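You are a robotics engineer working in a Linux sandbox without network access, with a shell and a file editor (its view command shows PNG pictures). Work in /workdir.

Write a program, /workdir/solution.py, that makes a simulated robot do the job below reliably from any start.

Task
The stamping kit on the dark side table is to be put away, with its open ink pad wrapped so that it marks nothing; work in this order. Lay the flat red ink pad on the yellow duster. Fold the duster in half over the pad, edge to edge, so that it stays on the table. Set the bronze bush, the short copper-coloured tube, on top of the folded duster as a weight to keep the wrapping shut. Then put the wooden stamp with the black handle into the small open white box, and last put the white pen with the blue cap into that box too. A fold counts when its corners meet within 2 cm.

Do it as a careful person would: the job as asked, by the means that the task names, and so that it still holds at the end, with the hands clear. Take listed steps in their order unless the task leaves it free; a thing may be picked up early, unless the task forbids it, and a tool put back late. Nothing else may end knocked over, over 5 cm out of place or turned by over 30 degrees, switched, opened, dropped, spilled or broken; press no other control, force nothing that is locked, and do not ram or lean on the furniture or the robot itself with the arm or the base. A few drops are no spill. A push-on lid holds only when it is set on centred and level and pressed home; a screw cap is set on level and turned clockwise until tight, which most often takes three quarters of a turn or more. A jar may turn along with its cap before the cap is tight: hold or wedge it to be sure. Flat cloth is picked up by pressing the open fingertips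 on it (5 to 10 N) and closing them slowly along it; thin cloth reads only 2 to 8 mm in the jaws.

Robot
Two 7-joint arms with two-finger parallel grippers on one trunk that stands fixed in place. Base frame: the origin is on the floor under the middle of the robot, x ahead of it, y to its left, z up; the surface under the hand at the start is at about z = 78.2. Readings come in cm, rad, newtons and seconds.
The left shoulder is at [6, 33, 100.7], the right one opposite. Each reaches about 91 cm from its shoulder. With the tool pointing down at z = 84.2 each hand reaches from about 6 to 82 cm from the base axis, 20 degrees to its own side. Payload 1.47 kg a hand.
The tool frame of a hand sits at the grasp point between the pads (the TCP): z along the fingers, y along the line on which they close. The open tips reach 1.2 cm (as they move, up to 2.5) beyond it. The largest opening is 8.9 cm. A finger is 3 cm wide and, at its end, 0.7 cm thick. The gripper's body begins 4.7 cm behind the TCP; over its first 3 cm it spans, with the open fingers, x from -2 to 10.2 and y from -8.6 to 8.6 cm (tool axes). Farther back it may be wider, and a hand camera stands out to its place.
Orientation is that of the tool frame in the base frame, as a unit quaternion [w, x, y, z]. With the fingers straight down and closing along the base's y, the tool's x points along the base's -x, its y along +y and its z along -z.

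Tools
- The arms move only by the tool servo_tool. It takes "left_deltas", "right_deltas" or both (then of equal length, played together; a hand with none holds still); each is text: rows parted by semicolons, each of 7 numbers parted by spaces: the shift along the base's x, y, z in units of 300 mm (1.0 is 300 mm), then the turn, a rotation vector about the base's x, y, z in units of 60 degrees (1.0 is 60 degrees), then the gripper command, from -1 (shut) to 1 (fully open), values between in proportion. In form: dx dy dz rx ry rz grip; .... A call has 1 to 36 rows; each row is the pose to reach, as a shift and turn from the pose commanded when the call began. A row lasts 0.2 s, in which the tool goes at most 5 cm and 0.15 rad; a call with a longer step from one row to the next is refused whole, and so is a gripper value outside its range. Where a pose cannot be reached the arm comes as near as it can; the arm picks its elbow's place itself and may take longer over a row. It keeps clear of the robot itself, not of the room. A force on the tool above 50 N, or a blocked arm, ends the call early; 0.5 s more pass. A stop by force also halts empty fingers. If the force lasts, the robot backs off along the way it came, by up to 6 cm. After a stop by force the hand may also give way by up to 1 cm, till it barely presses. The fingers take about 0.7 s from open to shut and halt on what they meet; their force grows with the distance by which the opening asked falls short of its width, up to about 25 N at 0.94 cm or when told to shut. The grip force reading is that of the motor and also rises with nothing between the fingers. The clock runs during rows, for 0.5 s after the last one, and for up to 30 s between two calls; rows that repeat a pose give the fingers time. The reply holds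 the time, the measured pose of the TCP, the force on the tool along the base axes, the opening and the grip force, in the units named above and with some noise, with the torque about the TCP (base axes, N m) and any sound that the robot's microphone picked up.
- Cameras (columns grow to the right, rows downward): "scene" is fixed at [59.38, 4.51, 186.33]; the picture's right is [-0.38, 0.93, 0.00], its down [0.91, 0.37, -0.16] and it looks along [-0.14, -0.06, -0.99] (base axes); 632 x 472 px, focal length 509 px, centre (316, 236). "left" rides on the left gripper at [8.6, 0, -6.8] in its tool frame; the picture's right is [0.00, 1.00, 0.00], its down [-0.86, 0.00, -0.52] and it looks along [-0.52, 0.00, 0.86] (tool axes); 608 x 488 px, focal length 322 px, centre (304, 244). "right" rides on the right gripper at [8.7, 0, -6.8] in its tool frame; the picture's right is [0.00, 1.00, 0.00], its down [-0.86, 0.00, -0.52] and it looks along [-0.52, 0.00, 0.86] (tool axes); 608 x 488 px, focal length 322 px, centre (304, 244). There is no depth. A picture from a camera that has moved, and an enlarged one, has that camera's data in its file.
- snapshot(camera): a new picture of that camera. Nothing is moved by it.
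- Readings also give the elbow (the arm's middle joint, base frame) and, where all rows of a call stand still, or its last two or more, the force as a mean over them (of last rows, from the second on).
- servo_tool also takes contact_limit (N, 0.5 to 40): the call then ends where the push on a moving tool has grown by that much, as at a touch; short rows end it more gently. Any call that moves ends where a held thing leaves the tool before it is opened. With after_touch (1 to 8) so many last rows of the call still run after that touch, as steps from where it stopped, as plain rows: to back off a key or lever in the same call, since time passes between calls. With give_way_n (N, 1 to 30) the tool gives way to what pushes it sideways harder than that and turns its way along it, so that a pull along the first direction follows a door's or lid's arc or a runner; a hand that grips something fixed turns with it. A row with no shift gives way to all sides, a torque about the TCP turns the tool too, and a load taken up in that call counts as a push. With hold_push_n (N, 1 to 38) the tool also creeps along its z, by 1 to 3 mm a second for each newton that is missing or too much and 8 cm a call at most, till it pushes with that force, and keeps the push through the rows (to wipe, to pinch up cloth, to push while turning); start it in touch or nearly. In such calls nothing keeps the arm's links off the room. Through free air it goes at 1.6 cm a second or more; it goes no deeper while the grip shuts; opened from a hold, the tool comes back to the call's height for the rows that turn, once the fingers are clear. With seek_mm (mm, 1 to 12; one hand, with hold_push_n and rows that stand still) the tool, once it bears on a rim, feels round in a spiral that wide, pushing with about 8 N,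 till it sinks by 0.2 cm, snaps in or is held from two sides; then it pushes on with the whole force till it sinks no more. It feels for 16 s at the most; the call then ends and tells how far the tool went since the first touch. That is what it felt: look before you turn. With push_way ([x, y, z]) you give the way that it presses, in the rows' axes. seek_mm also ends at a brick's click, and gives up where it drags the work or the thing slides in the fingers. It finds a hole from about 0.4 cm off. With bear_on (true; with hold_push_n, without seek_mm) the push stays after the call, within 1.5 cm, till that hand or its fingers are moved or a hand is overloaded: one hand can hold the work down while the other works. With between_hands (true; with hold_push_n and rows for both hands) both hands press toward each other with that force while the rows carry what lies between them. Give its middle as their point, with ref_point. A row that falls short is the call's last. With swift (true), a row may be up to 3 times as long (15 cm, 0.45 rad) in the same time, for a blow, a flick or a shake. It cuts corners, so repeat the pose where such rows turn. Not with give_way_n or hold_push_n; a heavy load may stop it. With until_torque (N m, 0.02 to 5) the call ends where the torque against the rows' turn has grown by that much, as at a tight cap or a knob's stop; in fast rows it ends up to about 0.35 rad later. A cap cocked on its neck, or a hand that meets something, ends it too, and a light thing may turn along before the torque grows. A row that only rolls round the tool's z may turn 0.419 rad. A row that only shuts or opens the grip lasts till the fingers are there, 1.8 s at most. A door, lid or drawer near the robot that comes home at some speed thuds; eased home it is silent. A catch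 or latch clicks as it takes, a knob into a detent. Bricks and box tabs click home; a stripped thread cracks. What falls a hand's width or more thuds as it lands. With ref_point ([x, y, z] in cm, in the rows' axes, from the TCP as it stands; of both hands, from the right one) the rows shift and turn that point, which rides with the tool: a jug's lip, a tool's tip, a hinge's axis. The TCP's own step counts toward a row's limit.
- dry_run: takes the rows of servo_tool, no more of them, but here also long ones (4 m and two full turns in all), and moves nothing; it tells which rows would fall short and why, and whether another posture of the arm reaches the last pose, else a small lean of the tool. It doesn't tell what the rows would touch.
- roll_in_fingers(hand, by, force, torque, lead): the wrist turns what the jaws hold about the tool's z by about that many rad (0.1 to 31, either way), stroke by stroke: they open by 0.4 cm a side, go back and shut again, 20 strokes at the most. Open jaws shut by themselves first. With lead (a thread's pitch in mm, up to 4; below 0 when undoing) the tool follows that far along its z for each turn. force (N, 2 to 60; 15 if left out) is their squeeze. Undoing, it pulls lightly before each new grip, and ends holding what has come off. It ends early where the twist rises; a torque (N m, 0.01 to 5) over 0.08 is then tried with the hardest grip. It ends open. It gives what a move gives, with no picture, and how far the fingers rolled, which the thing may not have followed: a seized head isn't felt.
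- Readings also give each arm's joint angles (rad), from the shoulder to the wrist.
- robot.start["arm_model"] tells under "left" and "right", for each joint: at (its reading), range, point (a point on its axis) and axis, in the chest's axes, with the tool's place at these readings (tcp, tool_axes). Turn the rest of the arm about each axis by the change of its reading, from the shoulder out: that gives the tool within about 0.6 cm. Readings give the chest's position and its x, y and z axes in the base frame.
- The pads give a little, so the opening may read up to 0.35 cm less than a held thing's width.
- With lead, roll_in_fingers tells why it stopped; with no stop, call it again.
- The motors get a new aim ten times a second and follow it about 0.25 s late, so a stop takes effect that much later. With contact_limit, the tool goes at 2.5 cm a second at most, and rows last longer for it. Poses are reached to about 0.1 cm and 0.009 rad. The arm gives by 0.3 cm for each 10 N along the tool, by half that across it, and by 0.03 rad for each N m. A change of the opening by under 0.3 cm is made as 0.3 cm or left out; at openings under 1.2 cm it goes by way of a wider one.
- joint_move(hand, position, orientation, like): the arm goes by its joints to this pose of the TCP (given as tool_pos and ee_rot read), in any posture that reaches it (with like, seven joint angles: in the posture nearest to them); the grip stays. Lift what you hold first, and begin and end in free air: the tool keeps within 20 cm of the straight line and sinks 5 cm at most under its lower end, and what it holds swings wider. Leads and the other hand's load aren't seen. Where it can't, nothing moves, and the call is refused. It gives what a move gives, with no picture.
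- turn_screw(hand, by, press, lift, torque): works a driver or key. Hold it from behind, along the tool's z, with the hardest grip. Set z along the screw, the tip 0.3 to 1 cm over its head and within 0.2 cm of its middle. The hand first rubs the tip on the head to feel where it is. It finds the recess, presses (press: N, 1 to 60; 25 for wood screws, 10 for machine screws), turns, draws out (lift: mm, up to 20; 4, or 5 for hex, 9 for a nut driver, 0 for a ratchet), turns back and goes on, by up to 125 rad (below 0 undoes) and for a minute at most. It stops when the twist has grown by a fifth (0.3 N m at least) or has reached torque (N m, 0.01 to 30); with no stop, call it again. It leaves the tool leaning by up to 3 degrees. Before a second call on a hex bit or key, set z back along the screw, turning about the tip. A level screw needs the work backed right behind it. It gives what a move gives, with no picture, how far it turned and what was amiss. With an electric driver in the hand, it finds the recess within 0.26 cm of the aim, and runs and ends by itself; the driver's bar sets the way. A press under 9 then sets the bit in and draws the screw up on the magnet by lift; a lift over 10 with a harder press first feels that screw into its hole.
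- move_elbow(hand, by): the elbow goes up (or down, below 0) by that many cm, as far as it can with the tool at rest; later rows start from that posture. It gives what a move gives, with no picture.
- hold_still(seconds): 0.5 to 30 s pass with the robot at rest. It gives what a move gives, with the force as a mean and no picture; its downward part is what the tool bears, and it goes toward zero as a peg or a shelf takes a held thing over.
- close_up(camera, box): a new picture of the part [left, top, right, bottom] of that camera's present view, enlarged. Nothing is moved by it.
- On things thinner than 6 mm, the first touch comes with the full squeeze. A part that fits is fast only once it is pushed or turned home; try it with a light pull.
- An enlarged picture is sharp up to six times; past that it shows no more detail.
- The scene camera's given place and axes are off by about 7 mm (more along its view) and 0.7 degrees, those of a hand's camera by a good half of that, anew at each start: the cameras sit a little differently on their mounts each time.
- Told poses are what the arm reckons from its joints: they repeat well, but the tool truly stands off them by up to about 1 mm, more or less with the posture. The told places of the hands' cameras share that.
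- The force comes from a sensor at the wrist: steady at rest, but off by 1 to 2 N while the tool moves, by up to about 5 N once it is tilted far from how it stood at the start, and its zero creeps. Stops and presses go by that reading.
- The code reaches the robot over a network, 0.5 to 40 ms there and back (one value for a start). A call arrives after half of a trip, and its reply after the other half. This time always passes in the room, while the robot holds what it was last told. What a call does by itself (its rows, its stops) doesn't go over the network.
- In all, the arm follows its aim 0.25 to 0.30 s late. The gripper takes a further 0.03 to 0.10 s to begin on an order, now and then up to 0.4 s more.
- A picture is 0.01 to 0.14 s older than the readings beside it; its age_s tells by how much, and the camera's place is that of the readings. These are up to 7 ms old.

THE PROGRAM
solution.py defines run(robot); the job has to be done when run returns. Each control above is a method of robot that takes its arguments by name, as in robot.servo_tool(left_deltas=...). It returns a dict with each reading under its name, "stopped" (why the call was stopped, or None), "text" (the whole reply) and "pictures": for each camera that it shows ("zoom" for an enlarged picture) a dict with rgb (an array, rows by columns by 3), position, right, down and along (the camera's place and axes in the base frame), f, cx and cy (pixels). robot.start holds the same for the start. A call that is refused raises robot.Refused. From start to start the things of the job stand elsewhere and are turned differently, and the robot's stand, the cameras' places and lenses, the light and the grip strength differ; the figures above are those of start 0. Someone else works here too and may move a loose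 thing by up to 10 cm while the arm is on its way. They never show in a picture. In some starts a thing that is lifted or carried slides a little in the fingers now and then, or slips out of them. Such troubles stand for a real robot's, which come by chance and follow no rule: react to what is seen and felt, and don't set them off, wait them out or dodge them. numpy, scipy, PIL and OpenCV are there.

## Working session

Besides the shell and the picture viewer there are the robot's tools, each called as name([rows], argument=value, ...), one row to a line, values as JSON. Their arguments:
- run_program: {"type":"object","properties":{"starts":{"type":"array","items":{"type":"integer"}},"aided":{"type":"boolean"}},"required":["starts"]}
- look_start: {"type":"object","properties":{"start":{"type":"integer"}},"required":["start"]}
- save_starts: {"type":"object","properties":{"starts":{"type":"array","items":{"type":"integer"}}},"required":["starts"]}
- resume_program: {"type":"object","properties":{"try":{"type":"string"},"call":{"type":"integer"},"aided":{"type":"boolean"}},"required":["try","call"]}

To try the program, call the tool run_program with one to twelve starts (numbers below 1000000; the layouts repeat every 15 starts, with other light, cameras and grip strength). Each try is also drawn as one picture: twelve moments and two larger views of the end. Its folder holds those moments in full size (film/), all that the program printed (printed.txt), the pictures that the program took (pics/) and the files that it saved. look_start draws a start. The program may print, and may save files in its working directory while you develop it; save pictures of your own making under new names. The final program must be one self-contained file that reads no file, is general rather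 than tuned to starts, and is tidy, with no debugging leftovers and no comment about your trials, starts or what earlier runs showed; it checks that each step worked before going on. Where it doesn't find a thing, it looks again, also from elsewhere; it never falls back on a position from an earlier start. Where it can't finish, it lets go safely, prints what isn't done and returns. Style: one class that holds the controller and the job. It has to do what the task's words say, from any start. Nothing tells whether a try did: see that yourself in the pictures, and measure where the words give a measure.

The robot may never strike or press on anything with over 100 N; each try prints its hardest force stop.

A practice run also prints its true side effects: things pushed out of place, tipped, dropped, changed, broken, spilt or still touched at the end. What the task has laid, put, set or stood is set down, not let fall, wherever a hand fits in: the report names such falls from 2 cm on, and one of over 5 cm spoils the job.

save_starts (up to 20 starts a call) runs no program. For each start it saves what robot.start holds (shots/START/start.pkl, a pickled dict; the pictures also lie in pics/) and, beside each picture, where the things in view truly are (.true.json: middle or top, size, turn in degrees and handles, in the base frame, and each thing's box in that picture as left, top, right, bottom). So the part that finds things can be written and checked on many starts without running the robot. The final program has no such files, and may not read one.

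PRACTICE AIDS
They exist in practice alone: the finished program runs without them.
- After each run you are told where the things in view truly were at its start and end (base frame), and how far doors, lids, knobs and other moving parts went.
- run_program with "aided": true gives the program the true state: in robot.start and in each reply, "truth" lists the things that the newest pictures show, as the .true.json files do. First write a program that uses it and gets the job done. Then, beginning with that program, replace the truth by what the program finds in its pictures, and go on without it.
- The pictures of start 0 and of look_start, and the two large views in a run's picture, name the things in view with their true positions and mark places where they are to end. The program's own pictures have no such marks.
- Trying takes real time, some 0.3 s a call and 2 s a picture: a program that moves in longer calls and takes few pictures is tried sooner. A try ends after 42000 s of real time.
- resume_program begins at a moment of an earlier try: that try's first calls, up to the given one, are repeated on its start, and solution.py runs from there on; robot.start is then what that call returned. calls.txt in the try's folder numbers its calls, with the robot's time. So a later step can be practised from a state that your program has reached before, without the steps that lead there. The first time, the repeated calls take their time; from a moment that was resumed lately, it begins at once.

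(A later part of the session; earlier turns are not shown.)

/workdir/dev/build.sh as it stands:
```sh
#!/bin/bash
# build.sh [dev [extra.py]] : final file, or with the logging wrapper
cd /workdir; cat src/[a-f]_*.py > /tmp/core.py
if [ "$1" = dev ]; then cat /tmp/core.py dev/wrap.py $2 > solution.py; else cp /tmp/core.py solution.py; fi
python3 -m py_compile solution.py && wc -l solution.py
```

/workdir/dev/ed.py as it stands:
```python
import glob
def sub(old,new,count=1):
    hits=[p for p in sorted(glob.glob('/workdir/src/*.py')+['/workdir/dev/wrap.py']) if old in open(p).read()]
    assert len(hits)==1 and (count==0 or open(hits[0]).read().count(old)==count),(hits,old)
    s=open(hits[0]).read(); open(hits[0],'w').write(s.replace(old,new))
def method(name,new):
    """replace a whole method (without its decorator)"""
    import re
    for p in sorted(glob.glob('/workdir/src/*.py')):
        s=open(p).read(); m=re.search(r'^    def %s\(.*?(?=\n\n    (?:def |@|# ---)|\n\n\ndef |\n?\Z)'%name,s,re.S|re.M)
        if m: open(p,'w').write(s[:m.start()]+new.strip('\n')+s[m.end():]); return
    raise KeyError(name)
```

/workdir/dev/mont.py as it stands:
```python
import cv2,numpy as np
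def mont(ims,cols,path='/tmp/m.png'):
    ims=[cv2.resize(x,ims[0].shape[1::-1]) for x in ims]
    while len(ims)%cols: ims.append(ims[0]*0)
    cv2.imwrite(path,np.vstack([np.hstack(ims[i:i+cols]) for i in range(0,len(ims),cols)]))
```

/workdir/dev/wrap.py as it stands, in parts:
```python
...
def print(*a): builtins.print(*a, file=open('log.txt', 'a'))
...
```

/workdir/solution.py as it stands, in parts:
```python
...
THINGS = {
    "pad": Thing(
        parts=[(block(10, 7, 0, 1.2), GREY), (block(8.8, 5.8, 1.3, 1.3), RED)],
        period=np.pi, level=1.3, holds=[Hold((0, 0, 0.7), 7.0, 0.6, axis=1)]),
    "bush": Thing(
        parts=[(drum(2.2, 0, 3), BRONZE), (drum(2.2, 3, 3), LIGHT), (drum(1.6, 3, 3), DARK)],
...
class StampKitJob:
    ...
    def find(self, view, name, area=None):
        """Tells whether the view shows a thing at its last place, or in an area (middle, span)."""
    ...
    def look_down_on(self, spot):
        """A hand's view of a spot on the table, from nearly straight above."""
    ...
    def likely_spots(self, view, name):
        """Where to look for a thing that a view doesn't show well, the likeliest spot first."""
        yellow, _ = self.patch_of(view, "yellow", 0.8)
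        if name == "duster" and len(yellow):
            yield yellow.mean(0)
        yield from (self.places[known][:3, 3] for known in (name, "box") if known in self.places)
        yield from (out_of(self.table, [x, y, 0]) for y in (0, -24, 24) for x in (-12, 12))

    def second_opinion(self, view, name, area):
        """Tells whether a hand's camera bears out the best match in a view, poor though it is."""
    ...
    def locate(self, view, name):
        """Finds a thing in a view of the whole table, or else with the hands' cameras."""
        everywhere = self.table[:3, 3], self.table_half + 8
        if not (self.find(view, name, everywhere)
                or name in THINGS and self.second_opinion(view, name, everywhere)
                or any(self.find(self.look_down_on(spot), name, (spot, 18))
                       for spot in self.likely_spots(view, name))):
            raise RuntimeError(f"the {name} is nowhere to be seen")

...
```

run_program(starts=[202,22,37,186,112,57,812345,433120,265537,901228,377771,150904])

```text
start 202: the program ran to its end; ended at 674 s after 282 calls; force stops 0; side effects: none; picture: runs/039_start202/film.png
truly, at the start (base frame, cm): red ink pad middle [28.6, 13.2, 78.9], turned -34.0 degrees; yellow duster middle [51.2, -3.7, 78.3], its own corners [[61.8, 8.1, 78.3], [40.0, 7.2, 78.3], [40.9, -14.8, 78.3], [62.7, -13.9, 78.4]], 100% lying open; side table top top [48.4, -3.7, 78.2], turned -176.0 degrees; bronze bush middle [32.6, -23.3, 79.7], turned 47.0 degrees; paid stamp middle [39.7, -37.8, 82.1], turned -170.0 degrees; small white box middle [62.4, -28.5, 81.7], turned 35.0 degrees; ballpoint pen middle [29.0, -13.9, 78.7], turned 27.0 degrees; picking list middle [57.6, 22.0, 78.3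], its own corners [[46.0, 27.5, 78.3], [48.5, 12.9, 78.3], [69.2, 16.5, 78.3], [66.7, 31.1, 78.3]], 100% lying open
truly, at the end (base frame, cm): yellow duster middle [45.5, -4.0, 78.8], its own corners [[40.6, 6.8, 79.3], [40.6, 7.1, 78.3], [41.4, -14.8, 78.3], [41.7, -14.6, 79.2]], 50% lying open; side table top top [48.4, -3.7, 78.2], turned -176.0 degrees; bronze bush middle [45.9, -4.0, 81.2], turned 78.0 degrees; paid stamp middle [57.6, -25.1, 82.5], turned -144.0 degrees; small white box middle [62.4, -28.5, 81.7], turned 35.0 degrees; ballpoint pen middle [63.1, -28.1, 79.1], turned 98.0 degrees; microwave flex middle [73.2, -39.6, 95.3]; mini oven flex middle [73.4, -41.9, 109.4]; microwave door middle [38.9, -67.4, 100.6], turned to 0.0 degrees (shut 0.0, open 100.0)
truly, parts that move: microwave door turns from 0 (shut) to 100 (open) degrees: 0 at the start, 0 to 0 on the way, 0 at the end
Trying to lay the pad on the duster: the pad is no longer where it was
The job is done.

start 22: the program ran to its end; ended at 432 s after 155 calls; force stops 0; side effects: ballpoint pen was let fall 2 cm into its place; picture: runs/039_start22/film.png
truly, at the start (base frame, cm): red ink pad middle [33.6, 13.5, 78.0], turned -34.0 degrees; yellow duster middle [56.2, -3.4, 77.4], its own corners [[66.8, 8.5, 77.4], [45.0, 7.5, 77.4], [45.9, -14.5, 77.4], [67.7, -13.5, 77.4]], 100% lying open; side table top top [53.3, -3.3, 77.3], turned -176.0 degrees; bronze bush middle [37.6, -23.0, 78.8], turned 47.0 degrees; paid stamp middle [44.7, -37.4, 81.2], turned -170.0 degrees; small white box middle [67.4, -28.1, 80.8], turned 35.0 degrees; ballpoint pen middle [34.0, -13.6, 77.8], turned 27.0 degrees; mini oven flex middle [78.4, -41.5,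 108.5]; microwave flex middle [78.2, -39.2, 94.4]
truly, at the end (base frame, cm): red ink pad middle [49.7, -3.6, 78.1], turned 93.0 degrees; yellow duster middle [48.9, -3.7, 77.8], its own corners [[43.9, 7.1, 78.3], [44.2, 7.3, 77.4], [44.9, -14.5, 77.4], [45.0, -14.3, 78.4]], 49% lying open; side table top top [53.3, -3.3, 77.3], turned -176.0 degrees; bronze bush middle [49.6, -3.3, 80.3], turned 169.0 degrees; paid stamp middle [66.0, -22.5, 81.6], turned -146.0 degrees; small white box middle [67.5, -28.2, 80.8], turned 36.0 degrees; ballpoint pen middle [68.5, -28.8, 78.2], turned 157.0 degrees
truly, parts that move: microwave door turns from 0 (shut) to 100 (open) degrees: 0 at the start, 0 to 0 on the way, 0 at the end
Trying to put the pen into the box: the pen is no longer where it was
The job is done.

start 37: the program ran to its end; ended at 482 s after 186 calls; force stops 0; side effects: none; picture: runs/039_start37/film.png
truly, at the start (base frame, cm): red ink pad middle [28.6, 13.2, 78.7], turned -34.0 degrees; yellow duster middle [51.2, -3.7, 78.1], its own corners [[61.8, 8.1, 78.1], [40.0, 7.2, 78.1], [40.9, -14.8, 78.1], [62.7, -13.8, 78.1]], 100% lying open; side table top top [48.4, -3.7, 78.0], turned -176.0 degrees; bronze bush middle [32.6, -23.3, 79.5], turned 47.0 degrees; paid stamp middle [39.7, -37.8, 81.9], turned -170.0 degrees; small white box middle [62.4, -28.5, 81.5], turned 35.0 degrees; ballpoint pen middle [29.0, -13.9, 78.5], turned 27.0 degrees; mini oven flex middle [73.4, -41.8, 109.2]; picking list middle [57.6, 22.0, 78.0], its own corners [[46.0, 27.5, 78.1], [48.5, 12.9, 78.0], [69.2, 16.6, 78.0], [66.7, 31.1, 78.0]], 100% lying open; microwave flex middle [73.2, -39.6, 95.1]; microwave door middle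 [39.0, -67.3, 100.4], turned to 0.0 degrees (shut 0.0, open 100.0)
truly, at the end (base frame, cm): yellow duster middle [44.0, -4.0, 78.5], its own corners [[39.0, 6.9, 79.0], [39.1, 7.2, 78.1], [39.9, -14.7, 78.1], [40.2, -14.5, 79.0]], 49% lying open; side table top top [48.4, -3.7, 78.0], turned -176.0 degrees; bronze bush middle [44.6, -3.6, 81.0], turned 77.0 degrees; paid stamp middle [58.0, -25.5, 82.3], turned 35.0 degrees; small white box middle [62.4, -28.5, 81.5], turned 35.0 degrees; ballpoint pen middle [63.1, -28.0, 78.9], turned 96.0 degrees; microwave flex middle [73.2, -39.6, 95.1]; mini oven flex middle [73.4, -41.8, 109.2]; microwave door middle [39.0, -67.3, 100.4], turned to 0.0 degrees (shut 0.0, open 100.0)
truly, parts that move: microwave door turns from 0 (shut) to 100 (open) degrees: 0 at the start, 0 to 0 on the way, 0 at the end
The job is done.

start 186: the program ran to its end; ended at 347 s after 146 calls; force stops 0; side effects: none; picture: runs/039_start186/film.png
truly, at the start (base frame, cm): red ink pad middle [27.9, 24.8, 79.6], turned -16.0 degrees; yellow duster middle [50.7, -6.5, 79.0], its own corners [[61.5, 5.2, 79.0], [39.7, 4.4, 79.0], [40.3, -17.6, 79.0], [62.1, -16.8, 79.0]], 100% lying open; side table top top [47.9, -6.5, 78.9], turned -177.0 degrees; bronze bush middle [28.0, -22.3, 80.4], turned 84.0 degrees; paid stamp middle [33.5, -30.2, 82.8], turned 89.0 degrees; small white box middle [49.1, -37.2, 82.4], turned 152.0 degrees; ballpoint pen middle [31.1, -14.3, 79.4], turned -26.0 degrees; mini oven flex middle [72.6, -44.9, 110.1]; microwave flex middle [72.4, -42.6, 96.0]; picking list middle [57.4, 19.1, 78.9], its own corners [[45.8, 24.7, 79.0], [48.2, 10.1, 78.9], [68.9, 13.5, 78.9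], [66.5, 28.1, 78.9]], 100% lying open
truly, at the end (base frame, cm): red ink pad middle [45.8, -6.4, 79.7], turned 92.0 degrees; yellow duster middle [44.9, -6.7, 79.4], its own corners [[40.0, 4.2, 79.9], [40.0, 4.4, 79.0], [40.6, -17.5, 79.0], [41.0, -17.2, 80.0]], 50% lying open; side table top top [47.9, -6.5, 78.9], turned -177.0 degrees; bronze bush middle [45.5, -6.5, 81.9], turned -8.0 degrees; paid stamp middle [50.0, -31.3, 83.2], turned 155.0 degrees; small white box middle [49.2, -37.2, 82.4], turned 152.0 degrees; ballpoint pen middle [49.3, -37.3, 79.8], turned 27.0 degrees
truly, parts that move: microwave door turns from 0 (shut) to 100 (open) degrees: 0 at the start, 0 to 0 on the way, 0 at the end
Trying to lay the pad on the duster: the pad is no longer where it was
The job is done.

start 112: the program ran to its end; ended at 386 s after 167 calls; force stops 0; side effects: none; picture: runs/039_start112/film.png
truly, at the start (base frame, cm): red ink pad middle [28.6, 13.2, 79.2], turned -34.0 degrees; yellow duster middle [51.2, -3.7, 78.6], its own corners [[61.8, 8.1, 78.6], [40.0, 7.2, 78.7], [40.9, -14.8, 78.6], [62.7, -13.8, 78.7]], 100% lying open; side table top top [48.4, -3.7, 78.6], turned -176.0 degrees; bronze bush middle [32.6, -23.3, 80.1], turned 47.0 degrees; paid stamp middle [39.7, -37.8, 82.5], turned -170.0 degrees; small white box middle [62.4, -28.5, 82.1], turned 35.0 degrees; ballpoint pen middle [29.0, -13.9, 79.0], turned 27.0 degrees; picking list middle [57.6, 22.0, 78.6], its own corners [[46.0, 27.5, 78.6], [48.5, 12.9, 78.6], [69.2, 16.6, 78.6], [66.7, 31.1, 78.6]], 100% lying open
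truly, at the end (base frame, cm): red ink pad middle [44.9, -3.7, 79.3], turned -90.0 degrees; yellow duster middle [44.1, -4.0, 79.1], its own corners [[39.1, 6.8, 79.6], [39.1, 7.1, 78.7], [40.0, -14.8, 78.6], [40.3, -14.6, 79.5]], 50% lying open; side table top top [48.4, -3.7, 78.6], turned -176.0 degrees; bronze bush middle [44.8, -3.9, 81.5], turned 19.0 degrees; paid stamp middle [60.7, -22.9, 82.9], turned -146.0 degrees; small white box middle [62.4, -28.4, 82.1], turned 35.0 degrees; ballpoint pen middle [62.0, -28.7, 79.4], turned 154.0 degrees
truly, parts that move: microwave door turns from 0 (shut) to 100 (open) degrees: 0 at the start, 0 to 0 on the way, 0 at the end
The job is done.

start 57: the program ran to its end; ended at 396 s after 152 calls; force stops 0; side effects: none; picture: runs/039_start57/film.png
truly, at the start (base frame, cm): red ink pad middle [42.0, 22.2, 78.1], turned -151.0 degrees; yellow duster middle [56.2, -0.3, 77.6], its own corners [[66.3, 12.1, 77.6], [44.6, 10.0, 77.6], [46.5, -11.9, 77.6], [68.2, -9.9, 77.6]], 100% lying open; side table top top [53.4, -0.4, 77.5], turned -173.0 degrees; bronze bush middle [36.7, -13.4, 79.0], turned 173.0 degrees; paid stamp middle [39.2, -32.6, 81.4], turned -172.0 degrees; small white box middle [71.4, -27.2, 81.0], turned -27.0 degrees; ballpoint pen middle [43.0, -15.3, 77.9], turned 106.0 degrees; picking list middle [61.4, 25.7, 77.5], its own corners [[49.5, 30.6, 77.5], [52.8, 16.2, 77.5], [73.2, 20.8, 77.5], [70.0, 35.2, 77.5]], 100% lying open; mini oven flex middle [80.2, -37.3, 108.7]; microwave flex middle [79.9, -35.0, 94.6]
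truly, at the end (base frame, cm): red ink pad middle [49.9, -0.3, 78.2], turned -86.0 degrees; yellow duster middle [49.1, -1.0, 78.0], its own corners [[43.6, 9.4, 78.5], [43.6, 9.9, 77.6], [45.5, -12.0, 77.6], [45.9, -11.8, 78.4]], 50% lying open; side table top top [53.4, -0.4, 77.5], turned -173.0 degrees; bronze bush middle [49.7, -0.7, 80.5], turned 29.0 degrees; paid stamp middle [70.2, -22.3, 81.8], turned -116.0 degrees; small white box middle [71.5, -27.2, 81.0], turned -27.0 degrees; ballpoint pen middle [72.2, -27.7, 78.3], turned -145.0 degrees
truly, parts that move: microwave door turns from 0 (shut) to 100 (open) degrees: 0 at the start, 0 to 0 on the way, 0 at the end
The job is done.

start 812345: the program ran to its end; ended at 294 s after 133 calls; force stops 0; side effects: none; picture: runs/039_start812345/film.png
truly, at the start (base frame, cm): red ink pad middle [46.1, 16.7, 79.4], turned 7.0 degrees; yellow duster middle [57.1, -7.3, 78.8], its own corners [[68.4, 4.0, 78.8], [46.6, 4.1, 78.9], [46.3, -17.9, 78.8], [68.1, -18.1, 78.9]], 100% lying open; side table top top [54.3, -7.1, 78.8], turned -179.0 degrees; bronze bush middle [42.4, -40.3, 80.2], turned -120.0 degrees; paid stamp middle [39.2, -28.6, 82.6], turned -136.0 degrees; small white box middle [62.4, -38.8, 82.2], turned -49.0 degrees; ballpoint pen middle [34.7, -10.2, 79.2], turned 64.0 degrees; picking list middle [64.9, 18.0, 78.8], its own corners [[53.6, 24.1, 78.8], [55.4, 9.4, 78.8], [76.2, 12.0, 78.8], [74.4, 26.7, 78.8]], 100% lying open; microwave flex middle [77.3, -44.3, 95.8]
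truly, at the end (base frame, cm): red ink pad middle [52.3, -7.1, 79.5], turned 90.0 degrees; yellow duster middle [51.4, -7.2, 79.3], its own corners [[47.0, 3.9, 79.8], [47.1, 4.1, 78.8], [46.8, -17.8, 78.8], [46.9, -17.5, 79.7]], 49% lying open; side table top top [54.3, -7.1, 78.8], turned -179.0 degrees; bronze bush middle [52.1, -7.2, 81.7], turned 174.0 degrees; paid stamp middle [57.0, -38.9, 83.0], turned -136.0 degrees; small white box middle [62.4, -38.8, 82.2], turned -49.0 degrees; ballpoint pen middle [62.6, -39.2, 79.6], turned 71.0 degrees
truly, parts that move: microwave door turns from 0 (shut) to 100 (open) degrees: 0 at the start, 0 to 0 on the way, 0 at the end
Trying to lay the pad on the duster: stopped in row 5 (left hand): the held thing left the tool; the commanded pose is now the measured one
The job is done.

start 433120: the program ran to its end; ended at 481 s after 162 calls; force stops 0; side effects: none; picture: runs/039_start433120/film.png
truly, at the start (base frame, cm): red ink pad middle [51.7, 25.5, 78.9], turned -101.0 degrees; yellow duster middle [71.7, -4.8, 78.4], its own corners [[84.1, 5.3, 78.4], [62.4, 7.7, 78.4], [59.8, -14.2, 78.4], [81.5, -16.6, 78.4]], 100% lying open; side table top top [68.9, -4.3, 78.3], turned 175.0 degrees; bronze bush middle [58.0, -23.7, 79.8], turned -162.0 degrees; paid stamp middle [48.1, -35.4, 82.2], turned 169.0 degrees; small white box middle [79.8, -34.2, 81.8], turned -2.0 degrees; ballpoint pen middle [52.4, -5.1, 78.7], turned -117.0 degrees
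truly, at the end (base frame, cm): red ink pad middle [53.7, -0.3, 79.0], turned 84.0 degrees; yellow duster middle [52.9, 0.6, 78.8], its own corners [[49.7, 12.2, 79.4], [49.8, 12.4, 78.4], [47.2, -9.4, 78.4], [47.3, -9.0, 79.3]], 49% lying open; side table top top [68.9, -4.3, 78.3], turned 175.0 degrees; bronze bush middle [53.5, 0.3, 81.3], turned -50.0 degrees; paid stamp middle [82.0, -28.8, 82.6], turned 175.0 degrees; small white box middle [79.8, -34.2, 81.8], turned -2.0 degrees; ballpoint pen middle [79.6, -34.3, 79.1], turned -56.0 degrees
truly, parts that move: microwave door turns from 0 (shut) to 100 (open) degrees: 0 at the start, 0 to 0 on the way, 0 at the end
Trying to lay the pad on the duster: stopped in row 11 (left hand): the held thing left the tool; the commanded pose is now the measured one
The job is done.

start 265537: the program ran to its end; ended at 305 s after 132 calls; force stops 0; side effects: none; picture: runs/039_start265537/film.png
truly, at the start (base frame, cm): red ink pad middle [28.6, 13.2, 79.1], turned -34.0 degrees; yellow duster middle [51.2, -3.7, 78.6], its own corners [[61.8, 8.1, 78.6], [40.0, 7.2, 78.6], [40.9, -14.8, 78.6], [62.7, -13.8, 78.6]], 100% lying open; side table top top [48.4, -3.7, 78.5], turned -176.0 degrees; bronze bush middle [32.6, -23.3, 80.0], turned 47.0 degrees; paid stamp middle [39.7, -37.8, 82.4], turned -170.0 degrees; small white box middle [62.4, -28.5, 82.0], turned 35.0 degrees; ballpoint pen middle [29.0, -13.9, 78.9], turned 27.0 degrees; picking list middle [57.6, 22.0, 78.5], its own corners [[46.0, 27.5, 78.5], [48.5, 12.9, 78.5], [69.2, 16.6, 78.5], [66.7, 31.1, 78.5]], 100% lying open; mini oven flex middle [73.4, -41.8, 109.7]; microwave flex middle [73.2, -39.6, 95.6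]
truly, at the end (base frame, cm): red ink pad middle [44.9, -3.6, 79.2], turned -90.0 degrees; yellow duster middle [44.1, -4.1, 79.0], its own corners [[39.2, 6.7, 79.5], [39.2, 7.0, 78.6], [39.9, -14.9, 78.6], [40.3, -14.7, 79.5]], 50% lying open; side table top top [48.4, -3.7, 78.5], turned -176.0 degrees; bronze bush middle [44.8, -3.7, 81.5], turned 108.0 degrees; paid stamp middle [60.9, -23.1, 82.8], turned -145.0 degrees; small white box middle [62.4, -28.4, 82.0], turned 35.0 degrees; ballpoint pen middle [62.1, -28.7, 79.3], turned 155.0 degrees
truly, parts that move: microwave door turns from 0 (shut) to 100 (open) degrees: 0 at the start, 0 to 0 on the way, 0 at the end
The job is done.

start 901228: the program ran to its end; ended at 364 s after 138 calls; force stops 0; side effects: none; picture: runs/039_start901228/film.png
truly, at the start (base frame, cm): red ink pad middle [36.0, 23.8, 79.5], turned -164.0 degrees; yellow duster middle [56.0, -3.6, 78.9], its own corners [[66.3, 8.6, 78.9], [44.5, 6.9, 78.9], [46.2, -15.1, 78.9], [67.9, -13.4, 78.9]], 100% lying open; side table top top [53.2, -3.7, 78.8], turned -174.0 degrees; bronze bush middle [54.8, -32.8, 80.3], turned 44.0 degrees; paid stamp middle [37.4, -15.8, 82.7], turned -81.0 degrees; small white box middle [69.5, -28.1, 82.3], turned 131.0 degrees; ballpoint pen middle [32.5, -0.2, 79.3], turned -91.0 degrees; picking list middle [61.6, 22.3, 78.9], its own corners [[49.8, 27.4, 78.9], [52.9, 12.9, 78.8], [73.4, 17.2, 78.8], [70.4, 31.7, 78.9]], 100% lying open
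truly, at the end (base frame, cm): red ink pad middle [50.9, -3.7, 79.6], turned 93.0 degrees; yellow duster middle [50.2, -4.1, 79.4], its own corners [[44.9, 6.7, 79.8], [45.0, 6.9, 78.9], [46.5, -15.0, 78.9], [46.7, -14.7, 79.8]], 50% lying open; side table top top [53.2, -3.7, 78.8], turned -174.0 degrees; bronze bush middle [50.7, -3.8, 81.8], turned -162.0 degrees; paid stamp middle [64.3, -30.1, 83.1], turned 130.0 degrees; small white box middle [69.5, -28.1, 82.3], turned 131.0 degrees; ballpoint pen middle [69.9, -28.4, 79.7], turned 69.0 degrees
truly, parts that move: microwave door turns from 0 (shut) to 100 (open) degrees: 0 at the start, 0 to 0 on the way, 0 at the end
Trying to put the stamp into the box: stopped in row 11 (right hand): the held thing left the tool; the commanded pose is now the measured one
The job is done.

start 377771: the program ran to its end; ended at 599 s after 222 calls; force stops 0; side effects: none; picture: runs/039_start377771/film.png
truly, at the start (base frame, cm): red ink pad middle [35.4, 23.6, 78.4], turned 27.0 degrees; yellow duster middle [56.7, -6.0, 77.8], its own corners [[68.1, 5.2, 77.8], [46.3, 5.5, 77.8], [45.8, -16.5, 77.8], [67.6, -16.9, 77.8]], 100% lying open; side table top top [53.9, -5.8, 77.7], turned -180.0 degrees; bronze bush middle [42.1, -15.1, 79.2], turned 171.0 degrees; paid stamp middle [38.4, -31.8, 81.6], turned -92.0 degrees; small white box middle [66.1, -32.0, 81.2], turned 82.0 degrees; ballpoint pen middle [36.7, 1.7, 78.2], turned -22.0 degrees
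truly, at the end (base frame, cm): red ink pad middle [50.5, -7.0, 78.5], turned 88.0 degrees; yellow duster middle [49.5, -7.3, 78.2], its own corners [[45.4, 3.9, 78.7], [45.4, 4.1, 77.8], [44.7, -17.9, 77.8], [45.0, -17.5, 78.8]], 49% lying open; side table top top [53.9, -5.8, 77.7], turned -180.0 degrees; bronze bush middle [50.2, -7.3, 80.7], turned 168.0 degrees; paid stamp middle [61.0, -33.1, 82.0], turned -98.0 degrees; small white box middle [66.1, -32.0, 81.2], turned 82.0 degrees; ballpoint pen middle [66.2, -31.6, 78.6], turned -36.0 degrees
truly, parts that move: microwave door turns from 0 (shut) to 100 (open) degrees: 0 at the start, 0 to 0 on the way, 0 at the end
Trying to lay the pad on the duster: the pad is no longer where it was
The job is done.

start 150904: the program ran to its end; ended at 355 s after 143 calls; force stops 0; side effects: none; picture: runs/039_start150904/film.png
truly, at the start (base frame, cm): red ink pad middle [36.2, 31.9, 79.4], turned 24.0 degrees; yellow duster middle [60.3, 5.3, 78.9], its own corners [[70.5, 17.6, 78.9], [48.8, 15.7, 78.9], [50.6, -6.2, 78.9], [72.3, -4.3, 78.9]], 100% lying open; side table top top [57.5, 5.3, 78.8], turned -174.0 degrees; bronze bush middle [54.0, -28.6, 80.3], turned 27.0 degrees; paid stamp middle [61.7, -24.0, 82.7], turned 63.0 degrees; small white box middle [73.7, -11.9, 82.3], turned 88.0 degrees; ballpoint pen middle [44.8, 24.4, 79.2], turned 11.0 degrees; picking list middle [65.7, 31.3, 78.8], its own corners [[53.8, 36.3, 78.8], [57.0, 21.8, 78.8], [77.5, 26.3, 78.8], [74.3, 40.8, 78.8]], 100% lying open
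truly, at the end (base frame, cm): red ink pad middle [49.4, 7.9, 79.5], turned -86.0 degrees; yellow duster middle [48.5, 7.4, 79.3], its own corners [[43.1, 17.9, 79.8], [42.9, 18.2, 78.9], [44.8, -3.6, 78.9], [45.3, -3.3, 79.7]], 50% lying open; side table top top [57.5, 5.3, 78.8], turned -174.0 degrees; bronze bush middle [49.0, 7.6, 81.8], turned -59.0 degrees; paid stamp middle [69.9, -15.3, 83.1], turned -3.0 degrees; small white box middle [73.7, -11.9, 82.3], turned 88.0 degrees; ballpoint pen middle [74.0, -11.9, 79.6], turned 148.0 degrees
truly, parts that move: microwave door turns from 0 (shut) to 100 (open) degrees: 0 at the start, 0 to 0 on the way, 0 at the end
Trying to lay the pad on the duster: the pad is no longer where it was
The job is done.
```

```bash
cd /workdir && cp -r src src_039 && for s in 377771 202; do ls runs/039_start$s/pics/*.png | sed 's/.*\///; s/.png//' | tr '\n' ' '; echo; cat runs/039_start$s/pics/000_scene.json; echo; done; cat dev/rec.py | head -40
```

```text
000_left 000_right 000_scene 002_left 003_right 006_left 007_right 010_scene 020_zoom 024_right 027_right 031_right 035_right 040_right 044_right 048_right 050_zoom 054_zoom 065_zoom 069_right 072_right 089_zoom 093_right 096_right 103_left 107_left 112_zoom 116_right 120_right 127_left 130_left 132_zoom 136_zoom 145_zoom 149_right 152_right 156_left 157_right 164_left 165_right 176_zoom 180_right 183_right 186_right 189_right 191_zoom 194_zoom 203_zoom 208_right 211_right 214_right 217_right 219_zoom 224_zoom 225_right 234_zoom 237_right 240_right 242_zoom 246_zoom 247_right 256_zoom 
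{"position": [10.62, -9.93, 184.68], "right": [0.3617, -0.9323, 0.0], "down": [-0.8905, -0.3455, -0.296], "along": [0.276, 0.1071, -0.9552], "f": 513.3, "cx": 316.0, "cy": 236.0, "age_s": 0.097}
000_left 000_right 000_scene 002_left 003_right 006_left 007_right 009_scene 019_zoom 023_right 031_left 038_right 041_right 045_right 050_right 058_left 065_right 069_right 073_right 077_right 084_left 090_right 094_right 101_left 105_left 110_zoom 114_right 121_left 126_right 132_left 138_right 143_left 147_left 149_zoom 153_zoom 162_zoom 165_right 168_right 171_right 175_right 178_right 181_left 182_right 189_left 190_right 201_zoom 204_right 207_right 210_right 217_left 222_right 225_right 229_right 231_zoom 235_zoom 245_zoom 248_right 254_left 259_right 262_right 266_right 268_zoom 271_zoom 272_right 281_zoom 284_right 288_right 291_right 294_right 297_right 299_zoom 303_zoom 304_right 314_zoom 317_right 321_right 324_right 
{"position": [11.7, -23.37, 183.09], "right": [0.707, -0.7072, 0.0], "down": [-0.6705, -0.6703, -0.3179], "along": [0.2249, 0.2248, -0.9481], "f": 476.5, "cx": 316.0, "cy": 236.0, "age_s": 0.023}
import sys,pickle,glob; sys.path[:0]=['/workdir/dev','/tmp']
from core import *
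from mont import mont
np.set_printoptions(precision=2,suppress=True,linewidth=200)
N={'pad':'red ink pad','bush':'bronze bush','stamp':'paid stamp','pen':'ballpoint pen','box':'small white box'}
def recs(pat):
    for f in sorted(glob.glob(f'/workdir/runs/{pat}/data.pkl')):
        fh=open(f,'rb')
        while True:
            try: d=pickle.load(fh)
            except EOFError: break
            d['run']=f.split('/')[-2]; yield d
def load(d):
    J=StampKitJob(SimpleNamespace(start={})); vars(J).update(d['job']); J.places=dict(J.places); p=dict(d['pic']); p['rgb']=cv2.imdecode(p['rgb'],1)
    return J,J.prepare(J.view_of(d['cam'],p))
def crop(J,v,c,half,size=300,gamma=.7):
    px=J.pixels(v,np.array(c,float)); k=v.focal/np.linalg.norm(v.eye-c)*half; h=size/2
    M=np.array([[h/k,0,h-px[0]*h/k],[0,h/k,h-px[1]*h/k]])
    return (255*(cv2.warpAffine(v.rgb[...,::-1].copy(),M,(size,size))/255.)**gamma).astype(np.uint8)
def true_frame(d,n):
    t=d['truth'][N[n]]; return shift(*t['centre'][:2],t['foot_top_z'][0])@turn(z=np.radians(t['yaw']+(90 if n=='box' else 0)))
def draw(J,v,im,n,F,col):
    for P,_ in THINGS[n].parts: cv2.polylines(im,[cv2.convexHull(J.pixels(v,out_of(F,P)).round().astype(np.int32))],True,col,1)
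def one(run,n): return next(d for d in recs(run) if d['n']==n)
```

View /workdir/runs/039_start377771/film.png

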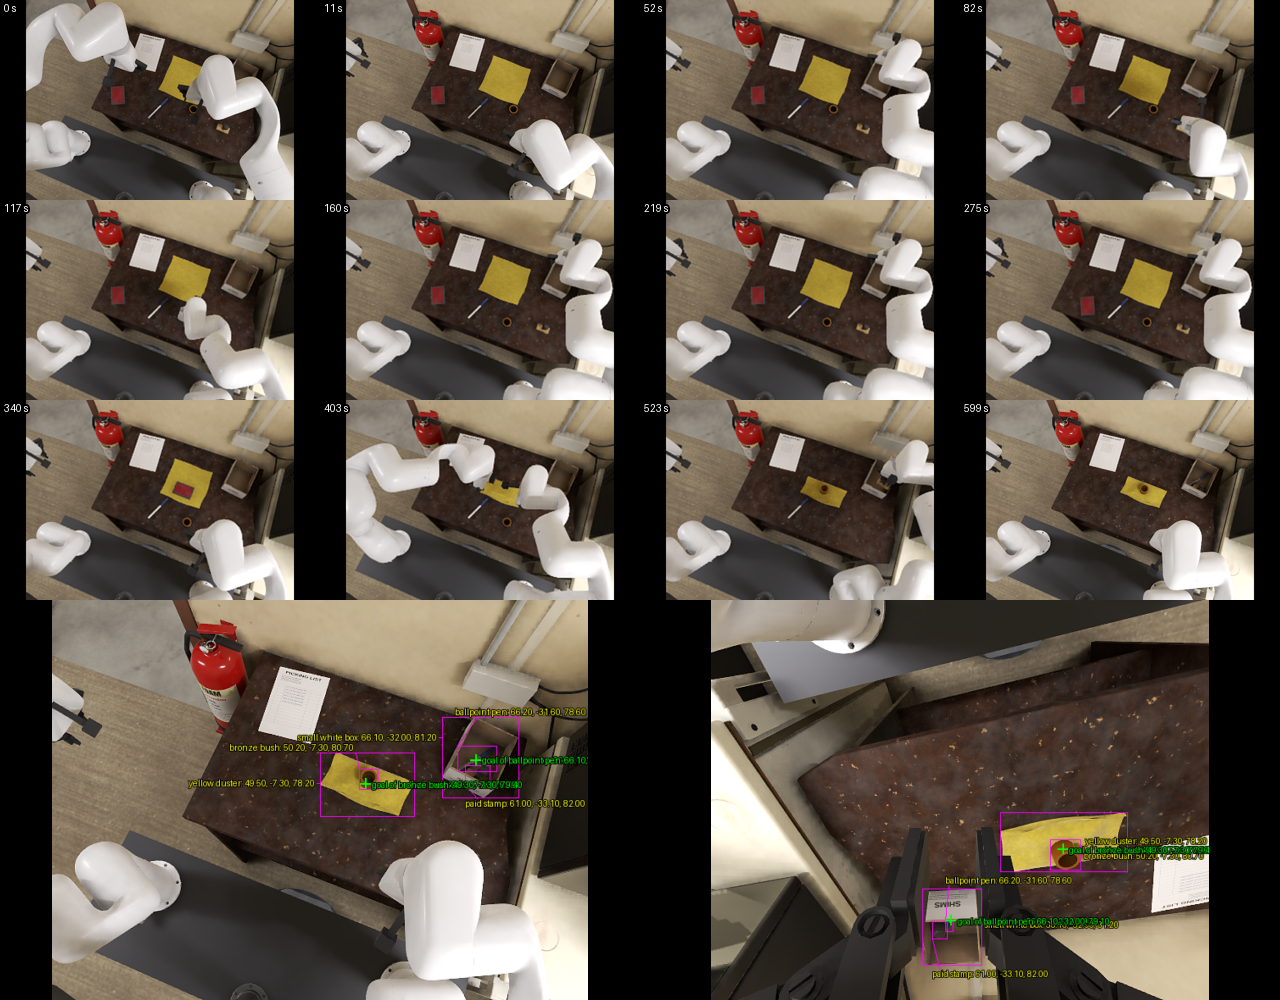

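```bash
cd /workdir && python3 - <<'E'
import sys; sys.path.insert(0,'dev')
from ed import *
sub('''        if not (self.find(view, name, everywhere)
                or name in THINGS and self.second_opinion(view, name, everywhere)
                or any(self.find(self.look_down_on(spot), name, (spot, 18))
                       for spot in self.likely_spots(view, name))):
''','''        closer_looks = (self.find(self.look_down_on(spot), name, (spot, 18))
                        for spot in self.likely_spots(view, name))
        if not (self.find(view, name, everywhere) or next(closer_looks)
                or name in self.places and self.second_opinion(view, name, everywhere)
                or any(closer_looks)):
''')
E
dev/build.sh; grep -n "closer_looks" solution.py; awk 'length>100' solution.py | wc -l; python3 -m pyflakes solution.py 2>&1 | head
python3 - <<'E'
import re,ast,collections
s=open('/workdir/solution.py').read(); t=ast.parse(s)
names=[n.name for n in ast.walk(t) if isinstance(n,ast.FunctionDef)]
for n in t.body:
    if isinstance(n,ast.Assign):
        names+=[x.id for tg in n.targets for x in ast.walk(tg) if isinstance(x,ast.Name)]
    if isinstance(n,(ast.Import,ast.ImportFrom)): names+=[a.asname or a.name for a in n.names]
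print([n for n in names if len(re.findall(r'\b'+n+r'\b',s))<2])
print(re.findall(r'.*(?:open\(|truth|pickle|trial|earlier).*',s))
import random; random.seed(77)
print([15*random.randrange(2000,66000)+l for l in list(range(15))+[0,2,4,7,10,13,8,3,9]])
E
```

```text
1400 solution.py
748:        closer_looks = (self.find(self.look_down_on(spot), name, (spot, 18))
750:        if not (self.find(view, name, everywhere) or next(closer_looks)
752:                or any(closer_looks)):
0
python3.13: No module named pyflakes
['__init__']
[]
[815550, 278431, 350372, 223968, 266404, 219845, 838611, 953722, 143108, 317364, 498160, 966881, 578442, 630973, 263789, 172995, 576452, 649954, 679912, 522130, 32398, 866678, 305193, 57879]
```

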